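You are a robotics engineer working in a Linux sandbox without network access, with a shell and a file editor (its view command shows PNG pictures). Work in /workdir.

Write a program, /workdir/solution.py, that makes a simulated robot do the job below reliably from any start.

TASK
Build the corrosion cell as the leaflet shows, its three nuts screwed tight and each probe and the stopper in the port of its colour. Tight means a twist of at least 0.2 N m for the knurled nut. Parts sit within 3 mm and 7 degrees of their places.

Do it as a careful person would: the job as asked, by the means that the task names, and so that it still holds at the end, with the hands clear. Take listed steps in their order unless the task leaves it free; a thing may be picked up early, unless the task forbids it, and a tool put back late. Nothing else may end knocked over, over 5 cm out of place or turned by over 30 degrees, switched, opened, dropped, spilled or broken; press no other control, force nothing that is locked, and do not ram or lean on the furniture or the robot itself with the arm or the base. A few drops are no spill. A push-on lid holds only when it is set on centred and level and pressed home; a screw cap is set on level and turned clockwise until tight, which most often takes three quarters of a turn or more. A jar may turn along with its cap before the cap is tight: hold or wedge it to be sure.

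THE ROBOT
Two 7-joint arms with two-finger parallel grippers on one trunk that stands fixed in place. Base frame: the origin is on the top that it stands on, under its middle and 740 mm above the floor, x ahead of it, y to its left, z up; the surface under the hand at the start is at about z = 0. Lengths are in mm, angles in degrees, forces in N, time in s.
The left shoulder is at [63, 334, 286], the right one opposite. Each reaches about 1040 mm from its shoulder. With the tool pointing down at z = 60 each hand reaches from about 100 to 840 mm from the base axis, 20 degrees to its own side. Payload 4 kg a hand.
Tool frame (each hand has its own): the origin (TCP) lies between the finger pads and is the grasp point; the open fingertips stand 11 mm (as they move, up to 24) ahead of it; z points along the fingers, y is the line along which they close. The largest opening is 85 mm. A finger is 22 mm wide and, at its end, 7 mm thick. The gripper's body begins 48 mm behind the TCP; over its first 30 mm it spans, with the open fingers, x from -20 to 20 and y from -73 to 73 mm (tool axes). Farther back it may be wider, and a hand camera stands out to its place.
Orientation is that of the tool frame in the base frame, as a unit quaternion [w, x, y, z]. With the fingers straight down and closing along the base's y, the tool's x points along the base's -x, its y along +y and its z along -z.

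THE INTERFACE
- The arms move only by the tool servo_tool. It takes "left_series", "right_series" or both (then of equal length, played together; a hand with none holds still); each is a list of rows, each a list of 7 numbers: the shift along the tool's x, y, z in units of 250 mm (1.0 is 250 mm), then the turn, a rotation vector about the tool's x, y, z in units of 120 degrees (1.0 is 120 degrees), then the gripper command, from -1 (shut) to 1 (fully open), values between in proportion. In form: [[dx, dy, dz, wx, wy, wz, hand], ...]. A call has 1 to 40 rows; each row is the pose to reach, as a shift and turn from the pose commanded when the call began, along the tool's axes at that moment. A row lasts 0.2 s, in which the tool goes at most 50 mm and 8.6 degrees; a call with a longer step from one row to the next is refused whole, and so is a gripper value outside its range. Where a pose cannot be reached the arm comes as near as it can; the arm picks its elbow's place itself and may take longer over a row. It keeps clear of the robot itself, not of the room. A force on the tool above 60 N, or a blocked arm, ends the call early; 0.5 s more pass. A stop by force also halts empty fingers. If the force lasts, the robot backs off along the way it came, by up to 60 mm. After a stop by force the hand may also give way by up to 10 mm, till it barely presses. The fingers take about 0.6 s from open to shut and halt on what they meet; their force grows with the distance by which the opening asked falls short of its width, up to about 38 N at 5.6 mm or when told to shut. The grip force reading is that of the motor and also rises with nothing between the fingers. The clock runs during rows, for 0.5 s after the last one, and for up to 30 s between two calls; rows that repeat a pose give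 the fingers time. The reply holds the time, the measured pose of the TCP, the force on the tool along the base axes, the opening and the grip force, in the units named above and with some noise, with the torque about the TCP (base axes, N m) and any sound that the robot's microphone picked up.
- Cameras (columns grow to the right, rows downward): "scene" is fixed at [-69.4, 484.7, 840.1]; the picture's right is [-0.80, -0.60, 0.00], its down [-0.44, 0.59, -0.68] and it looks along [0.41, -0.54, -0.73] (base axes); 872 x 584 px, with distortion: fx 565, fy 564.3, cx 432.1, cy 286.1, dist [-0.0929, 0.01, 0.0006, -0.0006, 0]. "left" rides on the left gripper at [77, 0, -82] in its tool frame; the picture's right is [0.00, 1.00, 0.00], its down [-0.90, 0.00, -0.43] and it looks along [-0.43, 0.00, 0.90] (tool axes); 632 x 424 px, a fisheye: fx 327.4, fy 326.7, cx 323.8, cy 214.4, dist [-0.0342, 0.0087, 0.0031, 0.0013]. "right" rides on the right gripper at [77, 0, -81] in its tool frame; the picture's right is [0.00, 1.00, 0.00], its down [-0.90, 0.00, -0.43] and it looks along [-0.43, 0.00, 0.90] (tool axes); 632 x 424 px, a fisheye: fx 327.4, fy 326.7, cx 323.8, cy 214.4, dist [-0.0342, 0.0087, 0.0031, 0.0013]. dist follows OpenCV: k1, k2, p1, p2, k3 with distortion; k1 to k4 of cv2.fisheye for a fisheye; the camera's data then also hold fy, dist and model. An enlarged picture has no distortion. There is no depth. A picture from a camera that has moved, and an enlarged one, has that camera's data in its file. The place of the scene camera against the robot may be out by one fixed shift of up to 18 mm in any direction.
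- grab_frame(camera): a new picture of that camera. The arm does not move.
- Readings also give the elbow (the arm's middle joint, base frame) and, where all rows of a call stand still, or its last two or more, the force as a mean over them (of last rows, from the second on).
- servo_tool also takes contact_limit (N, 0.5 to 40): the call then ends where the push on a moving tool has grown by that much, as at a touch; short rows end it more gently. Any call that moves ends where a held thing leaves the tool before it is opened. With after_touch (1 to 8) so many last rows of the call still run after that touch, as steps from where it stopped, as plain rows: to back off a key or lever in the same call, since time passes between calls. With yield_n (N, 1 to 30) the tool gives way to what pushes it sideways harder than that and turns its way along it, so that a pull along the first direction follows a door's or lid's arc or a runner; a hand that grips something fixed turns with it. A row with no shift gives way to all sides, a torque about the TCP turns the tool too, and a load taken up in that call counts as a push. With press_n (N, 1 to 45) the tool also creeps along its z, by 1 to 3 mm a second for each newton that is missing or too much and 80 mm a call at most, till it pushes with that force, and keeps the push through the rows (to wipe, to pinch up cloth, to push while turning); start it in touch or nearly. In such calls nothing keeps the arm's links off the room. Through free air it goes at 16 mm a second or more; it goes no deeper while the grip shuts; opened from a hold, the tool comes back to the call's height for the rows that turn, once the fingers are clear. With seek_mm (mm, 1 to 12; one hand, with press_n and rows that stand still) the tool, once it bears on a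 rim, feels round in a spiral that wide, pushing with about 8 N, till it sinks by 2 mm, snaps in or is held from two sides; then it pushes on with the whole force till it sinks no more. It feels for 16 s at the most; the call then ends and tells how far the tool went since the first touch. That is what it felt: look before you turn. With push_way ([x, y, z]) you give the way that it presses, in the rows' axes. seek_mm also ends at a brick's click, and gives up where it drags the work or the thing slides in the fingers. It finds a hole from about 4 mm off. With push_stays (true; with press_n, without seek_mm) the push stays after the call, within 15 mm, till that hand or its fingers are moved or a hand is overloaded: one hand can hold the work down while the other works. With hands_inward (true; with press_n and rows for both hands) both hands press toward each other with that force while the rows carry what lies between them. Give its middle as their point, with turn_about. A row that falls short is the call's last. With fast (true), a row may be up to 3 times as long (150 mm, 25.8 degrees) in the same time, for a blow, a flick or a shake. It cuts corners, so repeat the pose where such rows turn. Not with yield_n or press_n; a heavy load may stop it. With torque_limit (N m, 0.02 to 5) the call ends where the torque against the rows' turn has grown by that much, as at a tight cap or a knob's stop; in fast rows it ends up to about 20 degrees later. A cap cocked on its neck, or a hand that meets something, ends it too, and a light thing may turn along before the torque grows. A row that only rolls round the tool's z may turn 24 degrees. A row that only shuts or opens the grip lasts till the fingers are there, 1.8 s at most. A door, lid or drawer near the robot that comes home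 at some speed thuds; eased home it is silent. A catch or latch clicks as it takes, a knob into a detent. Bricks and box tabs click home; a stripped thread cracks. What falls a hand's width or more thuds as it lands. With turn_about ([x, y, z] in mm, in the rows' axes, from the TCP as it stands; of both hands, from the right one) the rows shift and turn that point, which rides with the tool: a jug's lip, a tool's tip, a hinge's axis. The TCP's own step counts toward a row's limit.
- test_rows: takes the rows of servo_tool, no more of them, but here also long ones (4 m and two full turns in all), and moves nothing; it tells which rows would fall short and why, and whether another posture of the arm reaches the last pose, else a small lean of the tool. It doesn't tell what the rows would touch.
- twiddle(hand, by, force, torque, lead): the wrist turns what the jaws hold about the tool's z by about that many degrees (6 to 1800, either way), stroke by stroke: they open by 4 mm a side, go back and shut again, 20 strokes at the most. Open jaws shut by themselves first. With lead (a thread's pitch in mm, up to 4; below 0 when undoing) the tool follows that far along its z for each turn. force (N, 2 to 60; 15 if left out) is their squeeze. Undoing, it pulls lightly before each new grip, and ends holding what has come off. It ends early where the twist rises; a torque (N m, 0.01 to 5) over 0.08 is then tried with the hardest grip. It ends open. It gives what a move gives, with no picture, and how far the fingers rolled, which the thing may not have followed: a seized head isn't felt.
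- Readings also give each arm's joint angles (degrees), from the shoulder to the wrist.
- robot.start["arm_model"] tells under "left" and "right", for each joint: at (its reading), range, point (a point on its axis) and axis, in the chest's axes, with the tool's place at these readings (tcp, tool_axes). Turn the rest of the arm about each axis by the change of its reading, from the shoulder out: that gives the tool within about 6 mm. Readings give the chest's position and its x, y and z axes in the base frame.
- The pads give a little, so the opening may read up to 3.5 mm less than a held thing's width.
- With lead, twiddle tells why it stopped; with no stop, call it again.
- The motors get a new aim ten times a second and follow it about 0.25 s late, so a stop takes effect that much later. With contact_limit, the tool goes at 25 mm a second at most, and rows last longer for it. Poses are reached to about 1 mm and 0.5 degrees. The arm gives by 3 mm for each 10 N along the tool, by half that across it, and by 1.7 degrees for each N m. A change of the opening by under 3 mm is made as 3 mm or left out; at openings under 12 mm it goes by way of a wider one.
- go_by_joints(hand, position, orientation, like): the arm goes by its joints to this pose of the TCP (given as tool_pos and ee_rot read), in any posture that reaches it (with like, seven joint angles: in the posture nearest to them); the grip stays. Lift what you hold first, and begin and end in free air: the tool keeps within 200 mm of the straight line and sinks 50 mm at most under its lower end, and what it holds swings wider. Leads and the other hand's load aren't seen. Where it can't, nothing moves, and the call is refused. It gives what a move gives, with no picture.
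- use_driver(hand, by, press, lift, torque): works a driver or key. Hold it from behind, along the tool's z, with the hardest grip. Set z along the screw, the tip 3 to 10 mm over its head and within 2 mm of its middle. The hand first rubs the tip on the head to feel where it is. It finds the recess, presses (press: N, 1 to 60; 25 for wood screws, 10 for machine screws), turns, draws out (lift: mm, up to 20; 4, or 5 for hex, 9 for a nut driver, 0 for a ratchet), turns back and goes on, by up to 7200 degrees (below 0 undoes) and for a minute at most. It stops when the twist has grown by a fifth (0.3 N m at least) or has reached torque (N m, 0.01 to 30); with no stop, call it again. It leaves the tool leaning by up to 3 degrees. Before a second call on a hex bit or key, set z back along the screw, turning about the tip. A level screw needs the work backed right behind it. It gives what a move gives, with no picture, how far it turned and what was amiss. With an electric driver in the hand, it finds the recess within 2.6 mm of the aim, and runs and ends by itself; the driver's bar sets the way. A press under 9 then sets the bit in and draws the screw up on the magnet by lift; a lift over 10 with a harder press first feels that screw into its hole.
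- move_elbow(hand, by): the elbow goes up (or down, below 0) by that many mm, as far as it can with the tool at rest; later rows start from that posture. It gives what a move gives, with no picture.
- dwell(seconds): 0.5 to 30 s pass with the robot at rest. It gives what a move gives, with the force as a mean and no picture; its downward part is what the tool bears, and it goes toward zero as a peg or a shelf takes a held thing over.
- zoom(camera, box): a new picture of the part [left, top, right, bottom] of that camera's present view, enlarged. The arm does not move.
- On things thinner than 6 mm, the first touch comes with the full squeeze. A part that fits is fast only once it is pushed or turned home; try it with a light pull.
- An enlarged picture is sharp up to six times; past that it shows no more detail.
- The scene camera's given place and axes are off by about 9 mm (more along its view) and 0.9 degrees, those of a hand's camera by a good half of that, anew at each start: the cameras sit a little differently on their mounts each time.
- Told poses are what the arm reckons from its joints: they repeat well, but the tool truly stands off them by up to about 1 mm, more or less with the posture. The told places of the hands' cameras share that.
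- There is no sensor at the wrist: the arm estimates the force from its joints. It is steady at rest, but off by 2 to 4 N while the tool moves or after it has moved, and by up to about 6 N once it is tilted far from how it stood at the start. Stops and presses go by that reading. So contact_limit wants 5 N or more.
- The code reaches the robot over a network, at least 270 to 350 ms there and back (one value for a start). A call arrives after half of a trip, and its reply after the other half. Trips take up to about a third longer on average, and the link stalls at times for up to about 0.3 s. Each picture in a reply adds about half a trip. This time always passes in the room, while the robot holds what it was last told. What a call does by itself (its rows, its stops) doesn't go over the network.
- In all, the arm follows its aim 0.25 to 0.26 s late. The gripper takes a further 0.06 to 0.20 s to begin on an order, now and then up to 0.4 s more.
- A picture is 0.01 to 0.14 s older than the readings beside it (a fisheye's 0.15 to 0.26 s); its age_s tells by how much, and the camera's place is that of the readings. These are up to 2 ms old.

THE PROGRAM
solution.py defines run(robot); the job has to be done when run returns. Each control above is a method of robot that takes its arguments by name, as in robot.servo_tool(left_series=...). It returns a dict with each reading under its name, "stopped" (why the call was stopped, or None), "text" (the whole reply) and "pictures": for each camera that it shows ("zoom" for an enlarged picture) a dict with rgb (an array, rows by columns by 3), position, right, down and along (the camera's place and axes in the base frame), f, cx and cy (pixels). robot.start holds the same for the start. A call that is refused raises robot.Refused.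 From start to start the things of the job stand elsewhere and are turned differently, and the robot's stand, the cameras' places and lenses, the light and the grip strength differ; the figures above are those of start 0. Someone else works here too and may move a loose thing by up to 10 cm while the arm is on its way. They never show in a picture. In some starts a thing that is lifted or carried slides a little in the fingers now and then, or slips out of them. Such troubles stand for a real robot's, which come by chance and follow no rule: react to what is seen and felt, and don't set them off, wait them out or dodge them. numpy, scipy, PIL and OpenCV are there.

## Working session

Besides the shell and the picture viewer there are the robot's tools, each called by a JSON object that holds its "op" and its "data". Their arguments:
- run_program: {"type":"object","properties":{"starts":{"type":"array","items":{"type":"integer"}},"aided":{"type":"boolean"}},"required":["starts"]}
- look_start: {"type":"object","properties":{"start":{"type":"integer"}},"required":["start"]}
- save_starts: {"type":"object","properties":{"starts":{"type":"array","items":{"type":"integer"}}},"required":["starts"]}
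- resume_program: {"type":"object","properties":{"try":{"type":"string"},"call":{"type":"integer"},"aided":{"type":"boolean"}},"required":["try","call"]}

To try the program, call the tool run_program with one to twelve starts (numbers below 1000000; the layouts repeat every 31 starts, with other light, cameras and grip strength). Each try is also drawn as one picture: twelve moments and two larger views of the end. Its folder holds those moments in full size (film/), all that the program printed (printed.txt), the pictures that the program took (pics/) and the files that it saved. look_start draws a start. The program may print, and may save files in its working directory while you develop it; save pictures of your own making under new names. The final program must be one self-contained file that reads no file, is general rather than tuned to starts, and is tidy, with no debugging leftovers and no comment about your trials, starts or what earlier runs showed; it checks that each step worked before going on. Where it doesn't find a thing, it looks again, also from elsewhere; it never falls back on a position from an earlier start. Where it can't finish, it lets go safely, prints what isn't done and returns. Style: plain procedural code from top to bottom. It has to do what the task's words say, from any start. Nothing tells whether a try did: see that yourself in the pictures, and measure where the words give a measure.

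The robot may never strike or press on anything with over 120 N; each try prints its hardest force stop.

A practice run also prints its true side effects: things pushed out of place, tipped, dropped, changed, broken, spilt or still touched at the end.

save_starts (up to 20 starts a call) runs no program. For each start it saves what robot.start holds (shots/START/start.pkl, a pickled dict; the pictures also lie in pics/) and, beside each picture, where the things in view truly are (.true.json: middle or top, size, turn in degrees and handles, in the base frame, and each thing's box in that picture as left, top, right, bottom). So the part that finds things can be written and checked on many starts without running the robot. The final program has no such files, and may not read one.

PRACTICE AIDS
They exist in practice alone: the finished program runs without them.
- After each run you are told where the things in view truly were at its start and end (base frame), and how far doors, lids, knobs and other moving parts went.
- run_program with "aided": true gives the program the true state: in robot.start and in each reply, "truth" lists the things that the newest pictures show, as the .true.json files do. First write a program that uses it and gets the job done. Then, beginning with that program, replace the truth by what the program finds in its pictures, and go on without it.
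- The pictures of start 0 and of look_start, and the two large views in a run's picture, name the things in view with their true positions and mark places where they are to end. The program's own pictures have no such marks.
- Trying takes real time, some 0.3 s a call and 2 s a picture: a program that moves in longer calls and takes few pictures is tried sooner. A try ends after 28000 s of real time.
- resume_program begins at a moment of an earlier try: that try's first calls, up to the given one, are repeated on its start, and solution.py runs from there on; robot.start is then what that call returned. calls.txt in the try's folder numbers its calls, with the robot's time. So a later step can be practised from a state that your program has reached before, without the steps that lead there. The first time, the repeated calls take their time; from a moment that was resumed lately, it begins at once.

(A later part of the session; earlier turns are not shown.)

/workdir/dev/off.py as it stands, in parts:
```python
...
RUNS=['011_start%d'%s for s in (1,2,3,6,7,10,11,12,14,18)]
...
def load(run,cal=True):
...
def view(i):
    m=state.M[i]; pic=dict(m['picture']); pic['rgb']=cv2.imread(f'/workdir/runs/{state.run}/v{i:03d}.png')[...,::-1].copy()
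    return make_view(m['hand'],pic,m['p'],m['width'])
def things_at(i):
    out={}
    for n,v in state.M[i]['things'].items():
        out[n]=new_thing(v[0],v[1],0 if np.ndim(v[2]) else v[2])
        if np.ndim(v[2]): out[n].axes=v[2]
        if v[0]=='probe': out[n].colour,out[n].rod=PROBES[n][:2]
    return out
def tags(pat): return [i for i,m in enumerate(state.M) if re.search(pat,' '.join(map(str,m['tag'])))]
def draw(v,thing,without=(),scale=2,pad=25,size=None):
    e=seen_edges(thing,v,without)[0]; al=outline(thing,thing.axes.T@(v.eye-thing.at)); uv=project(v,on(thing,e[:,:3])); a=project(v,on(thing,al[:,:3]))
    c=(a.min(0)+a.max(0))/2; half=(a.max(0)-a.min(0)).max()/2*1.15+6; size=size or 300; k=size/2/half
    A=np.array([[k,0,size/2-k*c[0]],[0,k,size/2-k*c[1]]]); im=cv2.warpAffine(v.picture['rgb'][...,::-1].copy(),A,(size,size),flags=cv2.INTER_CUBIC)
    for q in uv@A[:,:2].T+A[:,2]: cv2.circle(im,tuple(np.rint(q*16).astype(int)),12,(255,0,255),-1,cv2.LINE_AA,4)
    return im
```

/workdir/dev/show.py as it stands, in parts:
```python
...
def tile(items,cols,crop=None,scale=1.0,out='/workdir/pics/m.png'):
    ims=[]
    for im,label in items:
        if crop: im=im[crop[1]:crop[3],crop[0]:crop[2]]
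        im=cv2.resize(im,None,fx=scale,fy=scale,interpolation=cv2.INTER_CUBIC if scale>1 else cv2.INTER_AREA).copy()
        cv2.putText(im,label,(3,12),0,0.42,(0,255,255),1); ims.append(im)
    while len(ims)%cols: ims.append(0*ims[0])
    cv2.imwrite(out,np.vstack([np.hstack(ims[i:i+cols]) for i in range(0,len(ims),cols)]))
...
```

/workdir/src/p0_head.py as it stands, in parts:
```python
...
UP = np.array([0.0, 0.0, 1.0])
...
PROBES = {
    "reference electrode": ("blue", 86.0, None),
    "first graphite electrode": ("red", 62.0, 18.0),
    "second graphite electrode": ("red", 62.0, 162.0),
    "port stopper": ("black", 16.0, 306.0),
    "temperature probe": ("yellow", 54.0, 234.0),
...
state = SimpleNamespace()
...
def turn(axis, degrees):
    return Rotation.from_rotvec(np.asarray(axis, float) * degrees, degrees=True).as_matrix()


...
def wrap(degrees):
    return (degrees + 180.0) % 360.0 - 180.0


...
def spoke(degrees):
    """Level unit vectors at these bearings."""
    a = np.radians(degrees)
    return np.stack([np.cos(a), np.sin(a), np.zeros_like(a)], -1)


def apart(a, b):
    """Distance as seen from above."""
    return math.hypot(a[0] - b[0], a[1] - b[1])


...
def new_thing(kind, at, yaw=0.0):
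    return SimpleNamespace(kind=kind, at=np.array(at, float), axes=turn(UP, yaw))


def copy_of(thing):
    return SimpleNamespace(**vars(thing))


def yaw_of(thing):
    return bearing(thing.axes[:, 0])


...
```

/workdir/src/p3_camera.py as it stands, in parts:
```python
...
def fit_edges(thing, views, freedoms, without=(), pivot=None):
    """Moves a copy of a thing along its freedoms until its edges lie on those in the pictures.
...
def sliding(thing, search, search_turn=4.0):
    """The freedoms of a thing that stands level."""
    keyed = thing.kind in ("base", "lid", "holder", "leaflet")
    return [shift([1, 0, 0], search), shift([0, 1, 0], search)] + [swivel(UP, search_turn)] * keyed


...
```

```bash
cd /workdir && cat src/p3_camera.py
```

```text
# ---------------------------------------------------------------- the hand cameras

def mount(view, correction):
    """Sets a view's camera pose from the tool's pose and a correction of the mount (a shift and a turn)."""
    view.eye = view.p + view.R @ (CAMERA_PLACE + correction[:3])
    view.axes = view.R @ turn(correction[3:6], 1) @ CAMERA_AXES


def make_view(hand, picture, p, width):
    axes = Rotation.from_matrix(np.array([picture["right"], picture["down"], picture["along"]]).T).as_matrix()
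    view = SimpleNamespace(hand=hand, picture=picture, p=np.array(p, float), R=axes @ CAMERA_AXES.T, width=width)
    view.rgb = cv2.GaussianBlur(picture["rgb"].astype(np.float32), (0, 0), 0.7)
    mount(view, state.mounts[hand])
    return view


def look(hand):
    ask("dwell", seconds=0.5)
    picture = ask("grab_frame", camera=hand)["pictures"][hand]
    return make_view(hand, picture, tool_pose(hand)[0], opening(hand))


def project(view, points):
    """Pixels of points in the base frame, by the fisheye model."""
    picture, v = view.picture, (points - view.eye) @ view.axes
    r = np.maximum(np.hypot(v[..., 0], v[..., 1]), 1e-9)
    angle = np.arctan2(r, v[..., 2])
    scale = angle * np.polyval([*picture["dist"][::-1], 1.0], angle ** 2) / r
    return v[..., :2] * scale[..., None] * [picture["f"], picture["fy"]] + [picture["cx"] - 0.5, picture["cy"] - 0.5]


def sample(image, pixels):
    """Values of an image at a two-dimensional array of pixels."""
    return cv2.remap(image, pixels.astype(np.float32), None, cv2.INTER_LINEAR, borderMode=cv2.BORDER_REPLICATE)


def in_frame(view, pixels):
    rows, columns = view.rgb.shape[:2]
    middle = np.array([columns, rows]) / 2
    return (np.abs(pixels - middle) < middle - 4).all(-1) & (np.linalg.norm(pixels - middle, axis=-1) < 1.03 * view.picture["f"])


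def solids(thing):
    """The opaque convex pieces of a thing, each as its corners."""
    if thing.kind == "base":
        pieces = [grid([-PLATE_HALF, PLATE_HALF], [-PLATE_HALF, PLATE_HALF], [0, PLATE_TOP])]
        pieces += [STUD_RADIUS * spoke(a) + drum(3.5, PLATE_TOP, STUD_TOP, 6) for a in STUD_BEARINGS]
    elif thing.kind == "holder":
        pieces = [grid(*np.outer(HOLDER_HALF, [-1, 1]), [0, HOLDER_TOP])]
    elif thing.kind == "leaflet":
        ends = [-LEAFLET_HALF, LEAFLET_HALF]
        pieces = [np.vstack([grid(ends, [0], [0]), grid(ends, [LEAFLET_DEPTH], [0, LEAFLET_TOP])])]
    elif thing.kind == "lid":
        pieces = [np.vstack([lid_rim(z, 24) for z in (0, LID_THICKNESS)]), drum(BOSS_RADIUS, LID_THICKNESS, SHAPES["lid"].height, 12)]
    else:
        pieces = [] if thing.kind == "tube" else [drum(SHAPES[thing.kind].radius + 0.5, 0, SHAPES[thing.kind].height, 12)]
    return [on(thing, piece) for piece in pieces]


def hand_solids(view):
    margin = 1.5 if state.calibrated[view.hand] else 9.0
    return [view.p + grid(*zip(low - margin, high + margin)) @ view.R.T for low, high in hand_boxes(view.width)[:4]]


def robot_solids():
    pieces = [drum(48, 0, 60, 10), grid([-118, 74], [-30, 30], [85, 110]),
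              np.vstack([circle(19, 105, 8), circle(19, 800, 8) - [180, 0, 0]])]
    return pieces + [drum(50, 0, 335, 10) + shoulder * [1, 1, 0] for shoulder in SHOULDER.values()]


def hidden(points, eye, pieces):
    """Which points lie behind one of these convex pieces, seen from the eye."""
    result = np.zeros(len(points), bool)
    rays = eye - points
    lengths = np.linalg.norm(rays, axis=1)
    for corners in pieces:
        middle = corners.mean(0)
        off_ray = np.linalg.norm(np.cross(eye - middle, rays), axis=1) / lengths
        near = np.flatnonzero(~result & (off_ray < np.linalg.norm(corners - middle, axis=1).max()))
        if len(near):
            planes = np.unique(ConvexHull(corners).equations.round(6), axis=0)
            rate = rays[near] @ planes[:, :3].T + 1e-12
            crossing = -(points[near] @ planes[:, :3].T + planes[:, 3]) / rate
            enters = np.maximum(np.where(rate < 0, crossing, -np.inf).max(1), 1.5 / lengths[near])
            result[near] = enters < np.minimum(np.where(rate > 0, crossing, np.inf).min(1), 1.0)
    return result


def visible(view, points, without=(), things=True):
    pieces = hand_solids(view) + robot_solids()
    if things:
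        pieces += [piece for name, thing in state.things.items() if name not in without for piece in solids(thing)]
    return in_frame(view, project(view, points)) & ~hidden(points, view.eye, pieces)


# ---------------------------------------------------------------- fitting a thing's edges to a picture

def ring_edge(radius, z, middle=(0.0, 0.0, 0.0)):
    """Edges are rows of a point and the edge's direction there."""
    count = int(np.clip(3 * radius, 16, 90))
    angles = np.arange(count) * 360.0 / count
    return np.hstack([radius * spoke(angles) + z * UP + middle, spoke(angles + 90)])


def line_edge(a, b, count):
    a, b = np.asarray(a, float), np.asarray(b, float)
    return np.hstack([a + np.outer((np.arange(count) + 0.5) / count, b - a), np.tile((b - a) / np.linalg.norm(b - a), (count, 1))])


def loop_edge(corners, count):
    return np.vstack([line_edge(a, b, count) for a, b in zip(corners, np.roll(corners, -1, axis=0))])


def facing(edge, eye):
    """The part of an anticlockwise level outline whose wall is turned to the eye."""
    return edge[(np.cross(edge[:, 3:], UP) * (eye - edge[:, :3])).sum(1) > 0]


def flank_edges(radius, low, high, eye):
    """The two lines along which an upright cylinder curves out of sight."""
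    distance = math.hypot(eye[0], eye[1])
    if distance < 1.3 * radius:
        return []
    feet = radius * spoke(bearing(eye) + np.array([-1, 1]) * math.degrees(math.acos(radius / distance)))
    return [line_edge(foot + low * UP, foot + high * UP, int(np.clip((high - low) / 3, 3, 14))) for foot in feet]


def outline(thing, eye):
    """The edges that a thing shows to an eye, both in the thing's own frame."""
    square = np.array([[-1, -1, 0], [1, -1, 0], [1, 1, 0], [-1, 1, 0]], float)
    if thing.kind == "base":
        rim = loop_edge(square * PLATE_HALF, 30)
        edges = [rim + [0, 0, PLATE_TOP, 0, 0, 0], facing(rim, eye), ring_edge(RING_RADIUS, RING_TOP)]
    elif thing.kind == "holder":
        edges = [loop_edge(square * [*HOLDER_HALF, 0] + HOLDER_TOP * UP, 25)]
    elif thing.kind == "leaflet":
        edges = [loop_edge(np.array([[-LEAFLET_HALF, 0, 0], [LEAFLET_HALF, 0, 0], [LEAFLET_HALF, LEAFLET_DEPTH, LEAFLET_TOP],
                                     [-LEAFLET_HALF, LEAFLET_DEPTH, LEAFLET_TOP]]), 40)]
    elif thing.kind == "lid":
        radius = SHAPES["lid"].radius
        half = math.sqrt(radius ** 2 - LID_FLAT ** 2)
        rim = ring_edge(radius, LID_THICKNESS)
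        rim = np.vstack([rim[rim[:, 1] > -LID_FLAT], line_edge([-half, -LID_FLAT, LID_THICKNESS], [half, -LID_FLAT, LID_THICKNESS], 18)])
        edges = [rim, ring_edge(PAINT_RADIUS, SHAPES["lid"].height)]
        edges += [ring_edge(PAINT_RADIUS, LID_THICKNESS, PORT_RADIUS * spoke(port)) for _, _, port in PROBES.values() if port]
        edges += [ring_edge(STUD_HOLE, LID_THICKNESS, STUD_RADIUS * spoke(stud)) for stud in STUD_BEARINGS]
    elif thing.kind == "tube":
        outer, height = SHAPES["tube"].radius, SHAPES["tube"].height
        edges = [ring_edge(radius, z) for radius in (outer, TUBE_BORE) for z in (0, height)] + flank_edges(outer, 0, height, eye)
    else:
        radius, height = SHAPES[thing.kind].radius, SHAPES[thing.kind].height
        edges = [ring_edge(radius, height), facing(ring_edge(radius, 0), eye)] + flank_edges(radius, 0, height, eye)
        edges += [ring_edge(BORES[thing.kind], height)] if thing.kind in BORES else []
    return np.vstack(edges)


def edge_profiles(view, points, directions, reach):
    """Across each edge point, the picture's change of colour per pixel, in half-pixel steps out to reach."""
    pixels = project(view, points)
    along = project(view, points + 0.5 * directions) - pixels
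    along /= np.maximum(np.linalg.norm(along, axis=1, keepdims=True), 1e-9)
    across = along[:, ::-1] * [1, -1]
    steps = np.arange(-2 * reach - 1, 2 * reach + 2) / 2
    places = pixels[:, None] + steps[:, None] * across[:, None]
    colours = sum(sample(view.rgb, places + k * along[:, None]) for k in (-1.5, 0, 1.5)) / 3
    change = np.linalg.norm(colours[:, 2:] - colours[:, :-2], axis=2)
    return pixels, across, ndimage.gaussian_filter1d(change, 1.0, axis=1)


def sureness(change):
    return change ** 2 / (change ** 2 + 5.0 ** 2)


def find_edges(view, points, directions):
    """The picture's edge next to each edge point: its pixel, its normal and how sure it is."""
    pixels, across, change = edge_profiles(view, points, directions, 3)
    before, here, after = change[:, :-2], change[:, 1:-1], change[:, 2:]
    steps = np.arange(-5, 6) / 2
    merit = np.where((here > before) & (here >= after), here / (1 + (steps / 1.5) ** 2), 0)
    best = np.arange(len(points)), merit.argmax(1)
    bend = np.minimum(before[best] - 2 * here[best] + after[best], -1e-6)
    offset = steps[best[1]] + np.clip(0.25 * (before[best] - after[best]) / bend, -0.25, 0.25)
    return pixels + offset[:, None] * across, across, sureness(here[best]) * (merit[best] > 0)


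def nudged(thing, freedoms, amounts, pivot):
    """A copy of a thing, shifted and turned about the pivot by these amounts of its freedoms."""
    twist = amounts @ np.array([freedom.way for freedom in freedoms])
    R, result = turn(twist[3:], 1), copy_of(thing)
    result.at, result.axes = pivot + R @ (thing.at - pivot) + twist[:3], R @ thing.axes
    return result


def shift(way, search, spread=50.0):
    """A freedom of a fit: how far to search along it, and how far the thing is expected to stray."""
    return SimpleNamespace(way=np.r_[way, 0, 0, 0], search=search, spread=spread)


def swivel(axis, search, spread=50.0):
    return SimpleNamespace(way=np.r_[0, 0, 0, axis], search=search, spread=spread)


def seen_edges(thing, view, without):
    """The edges of a thing that a view can show, in the thing's frame, and their share of all its edges."""
    edges = outline(thing, thing.axes.T @ (view.eye - thing.at))
    points = on(thing, edges[:, :3])
    shown = visible(view, points, without)
    if thing.kind in ("base", "lid"):
        shown &= ~hidden(points, view.eye, solids(thing)[1:])
    return edges[shown], shown.mean()


def fit_edges(thing, views, freedoms, without=(), pivot=None):
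    """Moves a copy of a thing along its freedoms until its edges lie on those in the pictures.

    The copy's support is the share of its visible edges that the pictures bear out.
    """
    pivot = thing.at if pivot is None else pivot
    seen = [(view, *seen_edges(thing, view, without)) for view in views]
    seen = [(view, edges) for view, edges, share in seen if share > 0.25]
    amounts, unit = np.zeros(len(freedoms)), np.eye(len(freedoms))
    if not seen:
        return SimpleNamespace(**{**vars(thing), "support": 0.0})

    def pixels_at(trial):
        moved = nudged(thing, freedoms, trial, pivot)
        return np.vstack([project(view, on(moved, edges[:, :3])) for view, edges in seen])

    def slopes_at(trial, across):
        return np.stack([((pixels_at(trial + 0.1 * e) - pixels_at(trial)) * across).sum(1) * 10 for e in unit], 1)

    def gather(function, trial, *extra):
        moved = nudged(thing, freedoms, trial, pivot)
        found = [function(view, on(moved, edges[:, :3]), edges[:, 3:] @ moved.axes.T, *extra) for view, edges in seen]
        return [np.concatenate(column) for column in zip(*found)]

    search, spread = np.array([[freedom.search, freedom.spread] for freedom in freedoms]).T
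    slopes = slopes_at(amounts, gather(edge_profiles, amounts, 1)[1])
    reach = int(min((np.abs(slopes) @ search).max(), 60)) + 2
    change = gather(edge_profiles, amounts, reach)[2]
    merit = np.sqrt(np.maximum(change - ndimage.uniform_filter1d(change, 21, axis=1), 0).clip(0, 25))
    counts = np.clip(np.ceil(search * np.abs(slopes).max(0)), 0, 12).astype(int)
    merit = ndimage.gaussian_filter1d(merit, max(0.5, (search * np.abs(slopes).max(0) / np.maximum(counts, 1)).max()), axis=1)
    trials = np.stack(np.meshgrid(*[np.arange(-n, n + 1) * s / max(n, 1) for s, n in zip(search, counts)]), -1).reshape(-1, len(freedoms))
    columns = np.rint(2 * (trials @ slopes.T + reach)).astype(int).clip(0, 4 * reach)
    scores = merit[np.arange(len(merit)), columns].mean(1)
    amounts = trials[np.argmax(scores * np.exp(-0.02 * ((trials / spread) ** 2).sum(1)))]
    for _ in range(4):
        found, across, sure = gather(find_edges, amounts)
        for _ in range(2):
            miss, slopes = ((found - pixels_at(amounts)) * across).sum(1), slopes_at(amounts, across)
            weights = sure / (1 + (miss / 0.6) ** 2) * 40 / len(miss)
            normal = slopes.T @ (weights[:, None] * slopes) + np.diag(spread ** -2)
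            amounts = amounts + np.linalg.solve(normal, slopes.T @ (weights * miss) - amounts / spread ** 2)
    result = nudged(thing, freedoms, amounts, pivot)
    result.support = float((sure * (np.abs(miss) < 1.0)).mean())
    return result


def sliding(thing, search, search_turn=4.0):
    """The freedoms of a thing that stands level."""
    keyed = thing.kind in ("base", "lid", "holder", "leaflet")
    return [shift([1, 0, 0], search), shift([0, 1, 0], search)] + [swivel(UP, search_turn)] * keyed


def fit_mount(hand, views):
    """Finds how the camera truly sits on a hand, from its views of the base."""
    base = state.things["base"]
    freedoms, spread = sliding(base, 0), np.array([6, 6, 6, 0.6, 0.6, 0.6])
    fits = [fit_edges(fit_edges(base, [view], sliding(base, 20) + [shift(UP, 0, 8)], ["base"]), [view],
                      sliding(base, 3, 1) + [shift(UP, 6, 8)], ["base"]) for view in views]
    pairs = [(view, fit) for view, fit in zip(views, fits) if fit.support > 0.4]
    if len(pairs) < 4:
        return False
    x = np.r_[state.mounts[hand], 0, 0, 0]
    for _ in range(3):
        matches = []
        for view, fit in pairs:
            edges = seen_edges(fit, view, ["base"])[0]
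            matches.append((view, edges[:, :3], *find_edges(view, on(fit, edges[:, :3]), edges[:, 3:] @ fit.axes.T)))

        def misses(trial):
            moved, rows = nudged(base, freedoms, trial[6:], base.at), [trial[:6] / spread]
            for view, points, found, across, sure in matches:
                mount(view, trial[:6])
                rows.append(sure * ((found - project(view, on(moved, points))) * across).sum(1))
            return np.concatenate(rows)

        x = least_squares(misses, least_squares(misses, x, loss="soft_l1").x, loss="cauchy", f_scale=0.6).x
        miss = np.median(np.abs(misses(x)))
        pairs = [(view, nudged(base, freedoms, x[6:], base.at)) for view, _ in pairs]
    if miss > 0.6:
        return False
    state.mounts[hand], state.calibrated[hand], state.things["base"] = x[:6], True, pairs[0][1]
    return miss
```

```bash
cd /workdir && cat src/p4_aided.py src/p5_task.py
```

```text
import sys
def _things_from(truth):
    out=[]
    for t in truth:
        c=np.array([*t['centre'][:2],t['foot_top_z'][0]],float); y=t['yaw']; k=t['name']
        if k=='cell base': out.append(('base',new_thing('base',c,y)))
        elif k=='leaflet': out.append(('leaflet',new_thing('leaflet',c-96.5*spoke(y+90.),y)))
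        elif k=='electrode holder': out.append(('holder',new_thing('holder',c,y)))
        elif k=='cell lid': out.append(('lid',new_thing('lid',c-8.5*spoke(y+90.),y)))
        elif k=='knurled nut': out.append(('nut',new_thing('nut',c)))
        elif k in('polished sample disc','masking cap','cell tube'): kk=k.split()[-1]; out.append((kk,new_thing(kk,c)))
        elif any(n.endswith(k) for n in PROBES):
            rod=[v[1] for n,v in PROBES.items() if n.endswith(k)][0]
            out.append((k,new_thing('probe',c+rod*UP)))
    return out
def is_table(at,r): return True
def survey():
    for hand in HANDS:
        make_view(hand, state.robot.start["pictures"][hand], tool_pose(hand)[0], 85)
    seen=list(_things_from(TRUTH[0]))
    for hand in HANDS:
        p,R=state.aim[hand]; move(hand,[p[0],p[1],max(p[2],400)],step=40)
    for hand in HANDS:
        park(HANDS[1-HANDS.index(hand)])
        for outward in (-55,-5,40):
            swing(hand,*around(hand,outward,340,420,lean=-14)); note('survey',hand,outward); look(hand); seen+=_things_from(TRUTH[0])
        state.parked[hand]=False
    for k,t in seen:
        if any(apart(t.at,o.at)<5 and o.kind==t.kind for o in state.things.values()): continue
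        names=[n for n in (NUTS if k=='nut' else [n for n in PROBES if n.endswith(k)] if t.kind=='probe' else [k]) if n not in state.things]
        if names: state.things[names[0]]=t
def calibrate(hand):
    base,rows=state.things['base'],obstacles()
    azimuth=bearing(base.at-SHOULDER[hand]); radius=apart(base.at,SHOULDER[hand])
    for z,twist,shift in ((215,-120,(0,0)),(215,-60,(-60,30)),(215,0,(20,-30)),(215,60,(-60,-30)),(215,120,(0,30)),(330,90,(40,70)),(330,0,(-70,0)),(330,-90,(0,-70))):
        R=tool_axes(azimuth+twist); p=base.at+z*UP+R@[*shift,0]
        p=overhead(hand,p,R,UP)*[1,1,0]+z*UP
        if math.isinf(pose_cost(hand,p,R,85,UP,rows)): note('calskip',hand,z,twist); continue
        if (travel(hand,p,R) if state.parked[hand] or not state.parked[HANDS[1-HANDS.index(hand)]] or state.aim[hand][0][2]>350 else swing(hand,p,R)):
            note('cal',hand,z,twist); look(hand)
def sight(name,view,limit=15):
    thing=state.things[name]
    c=[t for k,t in _things_from(TRUTH[0]) if t.kind==thing.kind and (thing.kind!='probe' or name.endswith(k))]
    c=[t for t in c if not any(n!=name and o.kind==t.kind and apart(o.at,t.at)<4 for n,o in state.things.items())]
    if not c: return False
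    t=min(c,key=lambda t:np.linalg.norm(t.at-thing.at))
    if apart(t.at,thing.at)>limit: note('MOVED',name,thing.at.round(),t.at.round()); return False
    if np.linalg.norm(t.at-thing.at)>2.5: note('SHIFT',name,thing.at.round(1),t.at.round(1))
    thing.at,thing.yaw=t.at,t.yaw
    return True
def sight_held(name,view):
    thing=state.things[name]; at,yaw=thing.at.copy(),thing.yaw
    if sight(name,view) and (np.linalg.norm(thing.at-at)>2.0 or (thing.kind=='lid' and abs(wrap(yaw-thing.yaw))>1.5)): return True
    thing.at,thing.yaw=at,yaw
    return False
def sight_seat(name,view):
    sight('base',view)
    if state.things[name].kind=='probe': sight('lid',view)
def find_again(name,hand):
    note('find_again',name)
    set_opening(hand,85); rise(hand); look(hand)
    if sight(name,None,2000): return
    for h in HANDS:
        for outward in (-55,-5,40):
            travel(h,*around(h,outward,340,420,lean=-14)); note('search',name); look(h)
            if sight(name,None,2000): return
    raise Unfinished('lost '+name)
# ---------------------------------------------------------------- taking and setting down

def seat_of(name):
    """Where a part belongs, going by the newest sight of the base or the lid."""
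    base, lid, kind = state.things["base"], state.things["lid"], state.things[name].kind
    if kind == "probe":
        port = PROBES[name][2]
        at = on(lid, SHAPES["lid"].height * UP if port is None else PORT_RADIUS * spoke(port) + LID_THICKNESS * UP)
    elif kind == "nut":
        at = on(base, STUD_RADIUS * spoke(state.studs[name]) + SEAT_HEIGHT[kind] * UP)
    else:
        at = on(base, SEAT_HEIGHT[kind] * UP)
    return SimpleNamespace(at=at, yaw=base.yaw, seat=True)


def holds(hand, kind):
    return abs(opening(hand) - SHAPES[kind].width) < 3 and state.now[hand + "_grasp_force"] > 10


def take(name, plan):
    """Looks at a thing from above and from close by, grips it and lifts it. Gives its place in the tool, or None."""
    thing, hand = state.things[name], plan.hand
    expected, expected_yaw = thing.at.copy(), thing.yaw
    p, R = grip_pose(thing.kind, thing.at, plan.take, plan.lean, plan.side)
    way = way_in(thing.kind, thing.at, R)
    if not travel(hand, p + 130 * way, R, way) or not reaches(hand, p, R):
        return None
    set_opening(hand, SHAPES[thing.kind].width + 20)
    for stand_off in (45, 0):
        note("take", name, stand_off)
        if not sight(name, look(hand)):
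            find_again(name, hand)
            return None
        if apart(thing.at, expected) > 6 or abs(wrap(thing.yaw - expected_yaw)) > 10:
            return None
        p, R = grip_pose(thing.kind, thing.at, plan.take, plan.lean, plan.side)
        if move(hand, p + stand_off * way, R, contact_limit=12)["stopped"]:
            move(hand, p + 130 * way, R, step=15)
            return None
    set_opening(hand, 0)
    if not holds(hand, thing.kind):
        let_go(hand, thing.kind, way)
        return None
    note("gripped", name); look(hand)
    at, axes = tool_pose(hand)
    hold = SimpleNamespace(at=axes.T @ (thing.at - at), yaw=thing.yaw - heading_of(axes))
    hold.at[1] = -plan.side * SHAPES[thing.kind].wall
    move(hand, p + 110 * way, R, step=15)
    return hold


def let_go(hand, kind, way):
    set_opening(hand, max(opening(hand), SHAPES[kind].width) + 12)
    p, R = state.aim[hand]
    move(hand, p + 25 * way, R, step=8)
    move(hand, p + 110 * way, R)


def follow(name, hand, hold):
    """Puts a held thing where the tool now has it."""
    thing, (p, R) = state.things[name], tool_pose(hand)
    thing.at, thing.yaw = p + R @ hold.at, heading_of(R) + hold.yaw


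def still_held(name, hand, hold):
    """Checks the grip and measures anew how the thing sits in it. Gives the view, or None once the thing is gone."""
    thing, view = state.things[name], look(hand)
    if not holds(hand, thing.kind):
        return None
    follow(name, hand, hold)
    if sight_held(name, view):
        p, R = tool_pose(hand)
        hold.at, hold.yaw = R.T @ (thing.at - p), thing.yaw - heading_of(R)
    return view


def entry_depth(name):
    """How far above its seat a part first meets what receives it."""
    kind = state.things[name].kind
    return PROBES[name][1] if kind == "probe" else {"disc": 4.0, "cap": 9.0, "tube": 12.0, "lid": 27.0, "nut": 11.0}[kind]


def pose_for(goal, hold, plan, kind):
    keyed = kind == "lid" and goal.seat
    R = tool_axes(goal.yaw - hold.yaw if keyed else plan.leave, plan.lean)
    return goal.at - R @ hold.at, R


def deliver(name, plan, hold):
    """Carries a held thing to its goal and sets it down by touch."""
    thing, hand, goal = state.things[name], plan.hand, plan.goal
    note("lifted", name)
    if not still_held(name, hand, hold):
        return False
    p, R = pose_for(goal, hold, plan, thing.kind)
    way = way_in(thing.kind, goal.at, R)
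    entry = entry_depth(name) if goal.seat else 0.0
    high = max(entry + 50, 150 - goal.at[2])
    if not travel(hand, p + high * way, R, way):
        raise Unfinished(f"the {hand} arm finds no way with the {name}")
    for stand_off in (entry + 10, -3):
        note("deliver", name, stand_off)
        view = still_held(name, hand, hold)
        if not view:
            return False
        if goal.seat:
            sight_seat(name, view)
            goal = seat_of(name)
        p, R = pose_for(goal, hold, plan, thing.kind)
        if stand_off < 0:
            move(hand, p + (entry + 8) * way, R)
        reply = move(hand, p + stand_off * way, R, step=5 if stand_off > 0 else 3, contact_limit=12 if stand_off > 0 or thing.kind == "nut" else 8)
    short = (tool_pose(hand)[0] - p)[2]
    note("set", name, short, reply["stopped"]); look(hand)
    if short > 2.0 and goal.seat:
        ask_seek = play(hand, [state.aim[hand]] * 4, press_n=12, seek_mm=4, push_way=(R.T @ -UP).tolist())
        note("sought", name, (tool_pose(hand)[0] - p).round(1).tolist(), ask_seek["text"][-300:]); look(hand)
    follow(name, hand, hold)
    thing.at[2] = goal.at[2]
    let_go(hand, thing.kind, way)
    note("after", name)
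    return sight(name, look(hand))


def is_seated(name):
    thing, seat = state.things[name], seat_of(name)
    return np.linalg.norm(thing.at - seat.at) < 2.5 and (thing.kind != "lid" or abs(wrap(thing.yaw - seat.yaw)) < 3)


def fit_part(name):
    """Brings a part to its seat, by way of the table where no one grip does it, and tries again after a mishap."""
    shunned = []
    for _ in range(10):
        plan = plan_move(name, seat_of(name), shunned)
        if not plan:
            raise Unfinished(f"no grip reaches the {name}")
        note("plan", name, plan)
        if name == "lid" and plan.goal.seat:
            study_base(plan)
        before = state.things[name].at.copy()
        hold = take(name, plan)
        if not hold:
            shunned = shunned + [plan] if apart(before, state.things[name].at) < 6 else []
        elif not deliver(name, plan, hold):
            find_again(name, plan.hand)
        elif is_seated(name):
            return
    raise Unfinished(f"the {name} does not go to its seat")


def study_base(plan):
    """The lid will hide the base, so the hand that is to bring it looks at the base first, from the same posture."""
    p, R = grip_pose("lid", plan.goal.at, plan.leave)
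    if travel(plan.hand, p + 90 * UP, R):
        set_opening(plan.hand, 85)
        note("study", "base")
        sight("base", look(plan.hand))


# ---------------------------------------------------------------- the nuts

def stand_at_nut(name):
    """Brings a hand round a nut on its stud, with the fingers open, in the middle of its sweep."""
    nut, (hand, heading, sweep) = state.things[name], plan_stance(name)
    p, R = grip_pose("nut", nut.at, heading)
    if not travel(hand, p + 60 * UP, R):
        raise Unfinished(f"the {hand} arm finds no way to the {name}")
    set_opening(hand, SHAPES["nut"].width + 12)
    note("stand", name)
    sight(name, look(hand))
    p, R = grip_pose("nut", nut.at, heading)
    if move(hand, p, R, contact_limit=12)["stopped"]:
        raise Unfinished(f"the fingers do not get round the {name}")
    return hand, sweep


def run_down(name):
    """Turns a nut down its thread until it is just short of the lid, so that the lid is not pulled askew."""
    nut = state.things[name]
    hand, sweep = stand_at_nut(name)
    roll(hand, -sweep)
    turned = 0.0
    while turned < 5.5 * 360 - 20:
        set_opening(hand, 0)
        stroke = min(2 * sweep, 5.5 * 360 - turned)
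        done = roll(hand, stroke, sink=stroke / 360, torque_limit=0.6)
        note("stroke", name, done)
        turned += done
        set_opening(hand, SHAPES["nut"].width + 10)
        roll(hand, -done)
    nut.at[2] -= turned / 360
    move(hand, state.aim[hand][0] + 60 * UP, step=15)
    note("run", name); look(hand)


def tighten(name):
    """Twists a nut home; gives how far it still turned."""
    hand, _ = stand_at_nut(name)
    reply = ask("twiddle", hand=hand, by=540, lead=1.0, torque=0.35)
    track(hand, *tool_pose(hand), sure=False)
    state.grip[hand] = opening(hand) / 42.5 - 1
    rolled = float(re.search(r"fingers rolled: (-?[\d.]+)", reply["text"]).group(1))
    state.things[name].at[2] = 104.0
    note("twiddled", name, rolled)
    if rolled < 15:
        set_opening(hand, 0); note("T0", ask("dwell", seconds=0.5)[hand + "_torque"])
        done = roll(hand, 20, step=1.5, torque_limit=0.3); note("T1", done, ask("dwell", seconds=0.5)[hand + "_torque"])
        set_opening(hand, 38); note("T2", ask("dwell", seconds=0.5)[hand + "_torque"])
    move(hand, state.aim[hand][0] + 60 * UP, step=15)
    note("tight", name); look(hand)
    return rolled


def fit_nuts():
    for stud in STUD_BEARINGS:
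        options = []
        for name in [name for name in NUTS if name not in state.studs]:
            state.studs[name] = stud
            plan = plan_move(name, seat_of(name), ())
            del state.studs[name]
            options.append((plan.cost + 30 * (not plan.goal.seat) if plan else math.inf, name))
        name = min(options)[1]
        state.studs[name] = stud
        try:
            fit_part(name)
        except Unfinished as trouble:
            note("skip", str(trouble)); del state.studs[name]
            continue
        run_down(name)
    for _ in range(4):
        if max([tighten(name) for name in state.studs]) < 15:
            return


# ---------------------------------------------------------------- the job

def begin(robot):
    state.robot, state.now = robot, robot.start
    state.aim = {hand: tool_pose(hand) for hand in HANDS}
    state.trust = dict.fromkeys(HANDS, 1)
    state.grip = dict.fromkeys(HANDS, 1.0)
    state.way = dict.fromkeys(HANDS, UP)
    state.parked = dict.fromkeys(HANDS, False)
    state.mounts = {hand: np.zeros(6) for hand in HANDS}
    state.things, state.studs = {}, {}


def run(robot):
    begin(robot)
    try:
        survey()
        for hand in HANDS:
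            calibrate(hand)
        for name in ("disc", "cap", "tube", "lid"):
            fit_part(name)
        fit_nuts()
        for name in PROBES:
            fit_part(name)
    except Unfinished as trouble:
        print("Not done:", trouble)
    for hand in HANDS:
        park(hand)
```

```bash
cd /workdir && cat dev/log.py dev/off.py dev/show.py dev/truth.py dev/t_cal.py dev/t_plan.py
```

```text
import pickle, time, traceback
TRUTH=[None]; _LOG=open('log.txt','w'); _META=[]; _TAG=[('start',)]; _T0=time.time()
def _fmt(x):
    if isinstance(x,SimpleNamespace): return '{'+' '.join(f'{k}={_fmt(v)}' for k,v in vars(x).items())+'}'
    if isinstance(x,(float,np.floating)): return '%.2f'%x
    if isinstance(x,np.ndarray): return str(x.round(2).tolist())
    return str(x)
def note(*a):
    _TAG[0]=a; print('## %.0f %.0f'%(state.now['clock'],time.time()-_T0),*map(_fmt,a),file=_LOG,flush=True)
def _set_truth(r):
    t=r.get('truth')
    if t is not None: TRUTH[0]=t['things'] if isinstance(t,dict) else t
_ask=ask; _N=[0]
def ask(method,**k):
    h=k.get('hand') or k.get('camera') or ('left' if 'left_series' in k else 'right' if 'right_series' in k else None)
    opts={a:b for a,b in k.items() if a not in('left_series','right_series','hand','like','orientation')}
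    try: r=_ask(method,**k)
    except state.robot.Refused as e:
        print('   REFUSED',method,h,_fmt(opts)[:200],str(e)[:300],file=_LOG,flush=True); raise
    _N[0]+=1
    extra=[l[:260] for l in r['text'].split('\n') if l and not l.startswith(('left_','right_','chest','clock','truth','left joints','right joints'))]
    if method=='grab_frame':
        _set_truth(r)
        tag=_TAG[0]; nm=tag[1] if len(tag)>1 and isinstance(tag[1],str) else ''
        if TRUTH[0] and nm in state.things:
            th=state.things[nm]; key={'probe':nm.replace('first ','').replace('second ',''),'base':'cell base'}.get(th.kind,th.kind)
            c=[t for t in TRUTH[0] if t['name'].endswith(key) and (th.kind=='probe' or t['name']!='gas tube')]
            c.sort(key=lambda t:np.linalg.norm(np.array(t['centre'])-tool_pose(h)[0]))
            print('   truth',len(_META),[(t['centre'],t['yaw'],t['tilt'],t['foot_top_z']) for t in c[:1]],file=_LOG,flush=True)
    elif method=='test_rows':
        if 'every row' not in r['text']: print('  ',_N[0],'test_rows',r['text'][:400],file=_LOG,flush=True)
    elif method!='dwell' and h:
        print('  ',_N[0],method[:5],h[0],r[h+'_tool_pos'],'F',r[h+'_wrist_force'],'Tz',r[h+'_torque'][2],'w',r[h+'_width'],r[h+'_grasp_force'],'j',[round(v) for v in r[h+'_joint angles']],{a:b for a,b in opts.items() if a!='position'} or '',extra or '',file=_LOG,flush=True)
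    return r
_make_view=make_view
def make_view(hand,picture,p,width):
    _META.append(dict(tag=tuple(_fmt(x) if not isinstance(x,(str,int,float)) else x for x in _TAG[0]),hand=hand,picture={k:v for k,v in picture.items() if k!='rgb'},p=list(p),width=width,truth=TRUTH[0],call=_N[0],mount=state.mounts[hand].copy(),things={n:(t.kind,t.at.copy(),t.yaw) for n,t in state.things.items()}))
    cv2.imwrite('v%03d.png'%(len(_META)-1),picture['rgb'][...,::-1])
    pickle.dump(_META,open('meta.pkl','wb'))
    return _make_view(hand,picture,p,width)
_run=run
def run(robot):
    _set_truth(robot.start)
    try: _run(robot)
    except Exception:
        traceback.print_exc(file=_LOG); _LOG.flush(); print('CRASH')
    note('end')
import sys,time,pickle,os,re
sys.path.insert(0,'/workdir/dev')
for f in ('p0_head.py','p1_motion.py','p2_plan.py','p3_camera.py','p4_find.py'):
    if os.path.exists('/workdir/src/'+f): exec(compile(open('/workdir/src/'+f).read(),f,'exec'))
from truth import *
from show import tile
np.set_printoptions(precision=2,suppress=True,linewidth=200)
RUNS=['011_start%d'%s for s in (1,2,3,6,7,10,11,12,14,18)]
def note(*a): pass
def load(run,cal=True):
    state.M=pickle.load(open(f'/workdir/runs/{run}/meta.pkl','rb')); state.run=run
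    state.mounts={h:np.zeros(6) for h in HANDS}; state.calibrated=dict.fromkeys(HANDS,False); state.things={}; state.table={}
    f=f'/workdir/runs/{run}/mounts.pkl'
    if cal and os.path.exists(f): state.mounts=pickle.load(open(f,'rb')); state.calibrated=dict.fromkeys(HANDS,True)
    elif cal and np.any(state.M[-1]['mount']):
        for m in state.M: state.mounts[m['hand']]=m['mount']
        state.calibrated=dict.fromkeys(HANDS,True)
    return state.M
def view(i):
    m=state.M[i]; pic=dict(m['picture']); pic['rgb']=cv2.imread(f'/workdir/runs/{state.run}/v{i:03d}.png')[...,::-1].copy()
    return make_view(m['hand'],pic,m['p'],m['width'])
def things_at(i):
    out={}
    for n,v in state.M[i]['things'].items():
        out[n]=new_thing(v[0],v[1],0 if np.ndim(v[2]) else v[2])
        if np.ndim(v[2]): out[n].axes=v[2]
        if v[0]=='probe': out[n].colour,out[n].rod=PROBES[n][:2]
    return out
def tags(pat): return [i for i,m in enumerate(state.M) if re.search(pat,' '.join(map(str,m['tag'])))]
def draw(v,thing,without=(),scale=2,pad=25,size=None):
    e=seen_edges(thing,v,without)[0]; al=outline(thing,thing.axes.T@(v.eye-thing.at)); uv=project(v,on(thing,e[:,:3])); a=project(v,on(thing,al[:,:3]))
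    c=(a.min(0)+a.max(0))/2; half=(a.max(0)-a.min(0)).max()/2*1.15+6; size=size or 300; k=size/2/half
    A=np.array([[k,0,size/2-k*c[0]],[0,k,size/2-k*c[1]]]); im=cv2.warpAffine(v.picture['rgb'][...,::-1].copy(),A,(size,size),flags=cv2.INTER_CUBIC)
    for q in uv@A[:,:2].T+A[:,2]: cv2.circle(im,tuple(np.rint(q*16).astype(int)),12,(255,0,255),-1,cv2.LINE_AA,4)
    return im
import pickle,sys,cv2,numpy as np,re
def meta(run): return pickle.load(open(f'/workdir/runs/{run}/meta.pkl','rb'))
def tile(items,cols,crop=None,scale=1.0,out='/workdir/pics/m.png'):
    ims=[]
    for im,label in items:
        if crop: im=im[crop[1]:crop[3],crop[0]:crop[2]]
        im=cv2.resize(im,None,fx=scale,fy=scale,interpolation=cv2.INTER_CUBIC if scale>1 else cv2.INTER_AREA).copy()
        cv2.putText(im,label,(3,12),0,0.42,(0,255,255),1); ims.append(im)
    while len(ims)%cols: ims.append(0*ims[0])
    cv2.imwrite(out,np.vstack([np.hstack(ims[i:i+cols]) for i in range(0,len(ims),cols)]))
if __name__=='__main__':
    cols,scale=int(sys.argv[1]),float(sys.argv[2]); crop=eval(sys.argv[3]); pat=sys.argv[4]; items=[]
    for run in sys.argv[5:]:
        for i,m in enumerate(meta(run)):
            tag=' '.join(map(str,m['tag']))
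            if re.search(pat,f'{i} {tag}'): items.append((cv2.imread(f'/workdir/runs/{run}/v{i:03d}.png'),f'{run[-3:]} {i} {tag}'[:44]))
    print(len(items)); tile(items[:40],cols,crop,scale)
import json,glob,numpy as np
def load_truth(s):
    T={}
    for f in glob.glob(f'/workdir/shots/{s}/pics/*.true.json'):
        for t in json.load(open(f))['things']: T[(t['name'],tuple(t['centre']))]=t
    return list(T.values())
def things_from(truth,new_thing,spoke):
    out={}; n=0; g=0
    for t in truth:
        c=np.array([*t['centre'][:2],t['foot_top_z'][0]],float); y=t['yaw']; k=t['name']
        if k=='cell base': out['base']=new_thing('base',c,y)
        elif k=='leaflet': out['leaflet']=new_thing('leaflet',c-96.5*spoke(y+90.),y)
        elif k=='electrode holder': out['holder']=new_thing('holder',c,y)
        elif k=='cell lid': out['lid']=new_thing('lid',c-8.5*spoke(y+90.),y)
        elif k=='knurled nut': out[("first nut", "second nut", "third nut")[n]]=new_thing('nut',c); n+=1
        elif k in('polished sample disc','masking cap','cell tube'): kk=k.split()[-1]; out[kk]=new_thing(kk,c)
        else:
            if k=='graphite electrode': k=('first ','second ')[g]+k; g+=1
            out[k]=new_thing('probe',[*c[:2],100])
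    return out
exec(open('/workdir/dev/off.py').read())
for run in sys.argv[1:] or RUNS:
    M=load(run,False); t0=time.time(); out=[]
    for h in HANDS:
        idx=tags('^cal '+h); T=things_at(idx[0])['base']; state.things={'base':copy_of(T)}; state.things['base'].at=T.at+[6,-7,0]
        vs=[view(i) for i in idx]; ok=fit_mount(h,vs); b=state.things['base']
        f=np.array([[*(x.at-b.at)[:2],yaw_of(x)-yaw_of(b),x.support] for x in [fit_edges(b,[v],sliding(b,2,1),['base']) for v in vs]])
        print(run[-3:],h[0],len(vs),'%.2f'%ok,state.mounts[h],(b.at-T.at)[:2],'%.2f'%wrap(yaw_of(b)-yaw_of(T)),'sd',f[:,:3].std(0),'sup %.2f'%f[:,3].min())
    pickle.dump(state.mounts,open(f'/workdir/runs/{run}/mounts.pkl','wb'))
print(time.time()-t0)
import sys,time
sys.path.insert(0,'/workdir/dev')
exec(''.join(open('/workdir/src/'+f).read() for f in ('p0_head.py','p1_motion.py','p2_plan.py')))
from truth import *
def is_table(at,r): return True
def seat(name):
    b=state.things['base']; t=state.things[name]
    if t.kind=='probe':
        a=PROBES[name][2]; at=on(b,124*UP if a is None else PORT_RADIUS*spoke(a)+104*UP)
    elif t.kind=='nut': at=on(b,STUD_RADIUS*spoke(STUD_BEARINGS[NUTS.index(name)])+110*UP)
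    else: at=on(b,SEAT_HEIGHT[t.kind]*UP)
    return SimpleNamespace(at=at,yaw=b.yaw,seat=True)
for s in map(int,sys.argv[1:]):
    state.things=things_from(load_truth(s),new_thing,spoke); line=[]; t0=time.time()
    for name in ('disc','cap','tube','lid',*NUTS,*PROBES):
        for k in range(3):
            g=seat(name); p=plan_move(name,g,())
            if not p: line.append(name+' NONE'); break
            line.append(f"{name.split()[-1][:3]}{'' if p.goal.seat else '>%d,%d'%tuple(p.goal.at[:2])}:{p.hand[0]}{p.lean or ''}/{p.cost:.0f}")
            state.things[name].at=p.goal.at.copy()
            if p.goal.seat: break
        state.things[name].at=g.at; state.things[name].yaw=g.yaw
        if name in NUTS:
            st=plan_stand(g.at,'nut',90); line[-1]+='('+(st[0][0] if st else 'NONE')+')'; g.at[2]=104
    print(s,' '.join(line),'%.0fs'%(time.time()-t0))
```

```bash
cd /workdir && python3 dev/show.py 3 0.8 None 'start|survey' 011_start7
```

```text
8
```

View /workdir/pics/m.png

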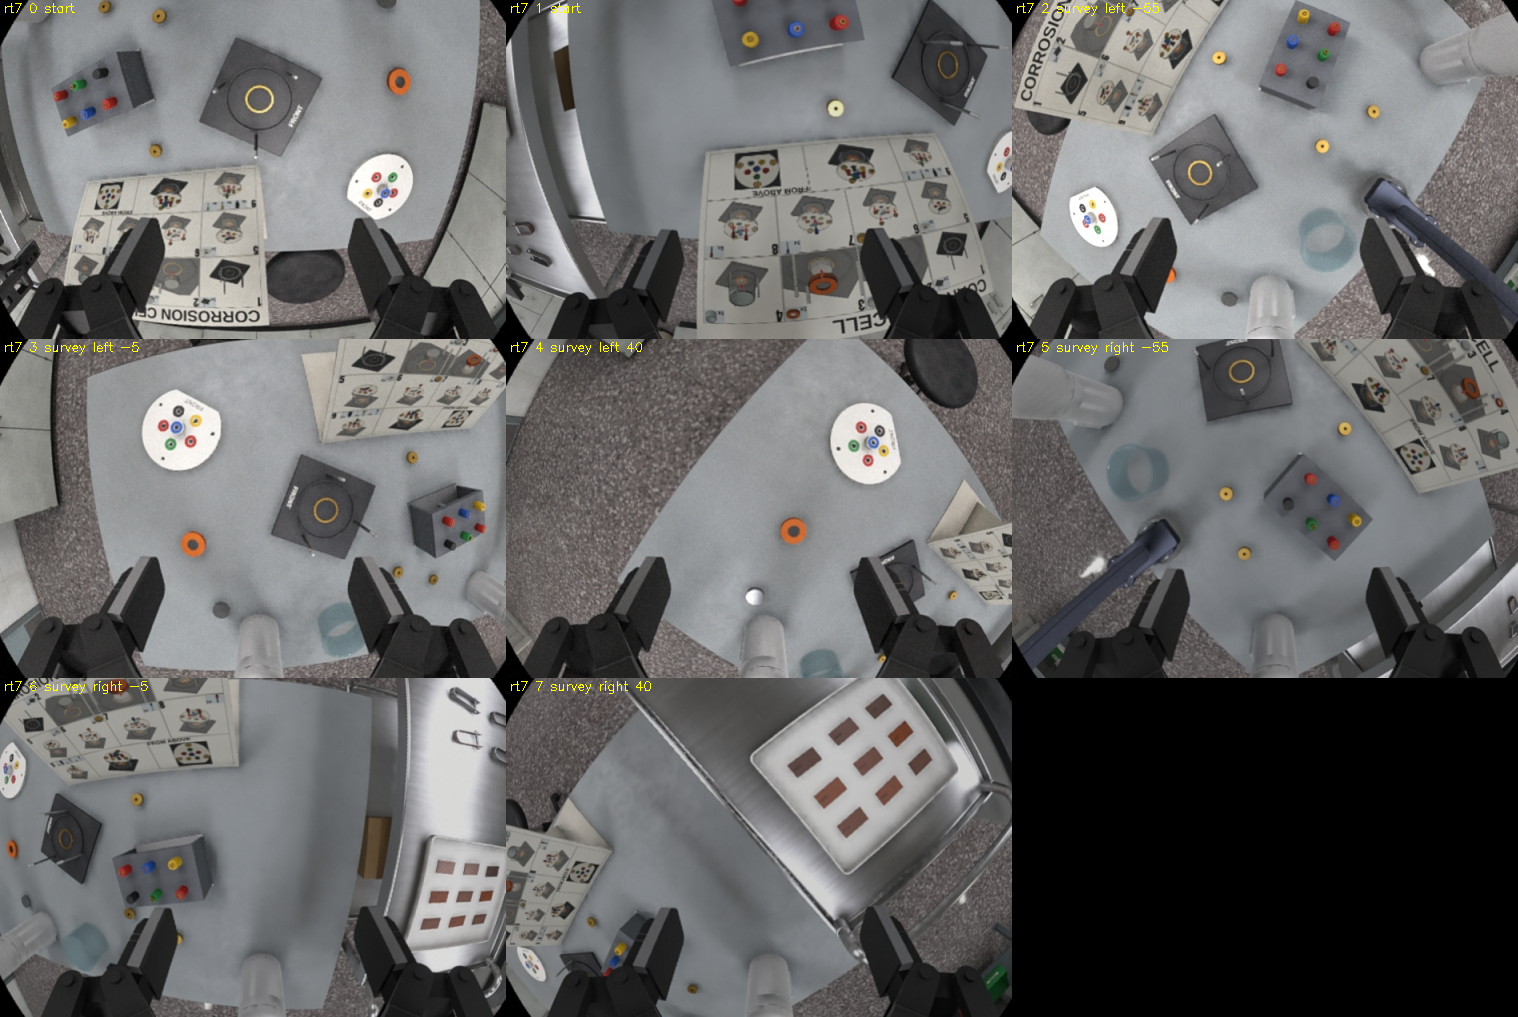

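```bash
cd /workdir && cat > dev/t_take.py <<'EOF'
exec(open('/workdir/dev/off.py').read())
def true_things(i):
    out=[]
    for t in state.M[i]['truth'] or []:
        c=np.array([*t['centre'][:2],t['foot_top_z'][0]],float); y=t['yaw']; k=t['name']
        if k=='cell base': out.append(('base',new_thing('base',c,y)))
        elif k=='cell lid': out.append(('lid',new_thing('lid',c-8.5*spoke(y+90.),y)))
        elif k=='knurled nut': out.append(('nut',new_thing('nut',c)))
        elif k in('polished sample disc','masking cap','cell tube'): kk=k.split()[-1]; out.append((kk,new_thing(kk,c)))
        elif any(n.endswith(k) for n in PROBES):
            out.append((k,new_thing('probe',c+[v[1] for n,v in PROBES.items() if n.endswith(k)][0]*UP)))
    return out
def true_of(i,name,near):
    c=[t for k,t in true_things(i) if t.kind==near.kind and (near.kind!='probe' or name.endswith(k))]
    return min(c,key=lambda t:np.linalg.norm(t.at-near.at)) if c else None
if __name__=='__main__' and sys.argv[0].endswith('t_take.py'):
  rng=np.random.default_rng(0); pat=sys.argv[1]; ims=[]; res={}
  for run in sys.argv[2:] or RUNS:
    M=load(run)
    for i in tags(pat):
        name=M[i]['tag'][1]; state.things=things_at(i); T=true_of(i,name,state.things[name])
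        if T is None or apart(T.at,state.things[name].at)>10: continue
        v=view(i); g=copy_of(T); g.at=T.at+[*rng.uniform(-5,5,2),0]; g.axes=turn(UP,rng.uniform(-3,3))@T.axes
        f=fit_edges(g,[v],sliding(g,8),[name]); d=(f.at-T.at)
        res.setdefault((T.kind,M[i]['tag'][0],M[i]['tag'][2] if len(M[i]['tag'])>2 else ''),[]).append([*d[:2],*(v.R.T@d)[:2],wrap(yaw_of(f)-yaw_of(T)),f.support])
        ims.append((draw(v,f,[name],size=190),'%s %d %.1f %.1f s%.2f'%(run[-2:],i,d[0],d[1],f.support)))
  for k,r in res.items():
    r=np.array(r); print(k,len(r),'mean',r.mean(0),'sd',r.std(0),'max',np.abs(r[:,:2]).max().round(1),'minsup',r[:,5].min().round(2))
  tile(ims[:40],8)
EOF
python3 dev/t_take.py '^take' | cut -c1-200; python3 dev/t_take.py '^take (disc|cap)'>/dev/null
```

```text
('disc', 'take', 45) 17 mean [-0.42  0.21 -0.5  -0.23 -0.01  0.7 ] sd [0.57 0.88 0.78 0.6  1.79 0.09] max 2.0 minsup 0.54
('disc', 'take', 0) 17 mean [-0.49 -0.06 -0.58 -0.09  0.41  0.64] sd [0.58 0.72 0.66 0.51 1.98 0.14] max 2.2 minsup 0.42
('cap', 'take', 45) 15 mean [ 0.01  0.09 -0.15 -0.2   0.99  0.9 ] sd [0.55 0.75 0.73 0.51 1.36 0.05] max 1.8 minsup 0.81
('cap', 'take', 0) 14 mean [ 0.09  0.04 -0.07 -0.1  -0.19  0.61] sd [0.61 0.69 0.7  0.57 1.95 0.05] max 1.5 minsup 0.52
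('tube', 'take', 45) 11 mean [-0.34  0.18  0.02 -0.41 -0.19  0.39] sd [0.7  0.48 0.38 0.74 1.77 0.03] max 1.4 minsup 0.32
('tube', 'take', 0) 10 mean [-0.12  0.45  0.34 -0.42 -0.28  0.31] sd [0.49 0.57 0.48 0.52 1.57 0.04] max 1.4 minsup 0.27
('lid', 'take', 45) 11 mean [-0.39 -0.1  -0.33  0.44 -0.04  0.75] sd [0.73 0.57 0.75 0.41 0.35 0.02] max 1.9 minsup 0.73
('lid', 'take', 0) 11 mean [-0.52 -0.07 -0.63  0.41 -0.04  0.76] sd [0.71 0.66 0.72 0.35 0.35 0.02] max 1.8 minsup 0.73
('nut', 'take', 45) 34 mean [-0.05  0.33 -0.42 -0.26 -0.33  0.79] sd [0.59 0.66 0.68 0.42 1.77 0.06] max 2.0 minsup 0.64
('nut', 'take', 0) 33 mean [-0.12  0.29 -0.45 -0.23  0.36  0.68] sd [0.56 0.64 0.65 0.37 1.51 0.08] max 1.9 minsup 0.53
('probe', 'take', 45) 61 mean [ 0.37  0.14 -0.    0.18 -0.41  0.76] sd [1.86 1.11 1.84 1.21 1.63 0.1 ] max 6.6 minsup 0.35
('probe', 'take', 0) 61 mean [ 0.38 -0.06  0.03  0.27  0.11  0.63] sd [1.81 1.23 1.87 1.17 1.71 0.1 ] max 7.4 minsup 0.32
```

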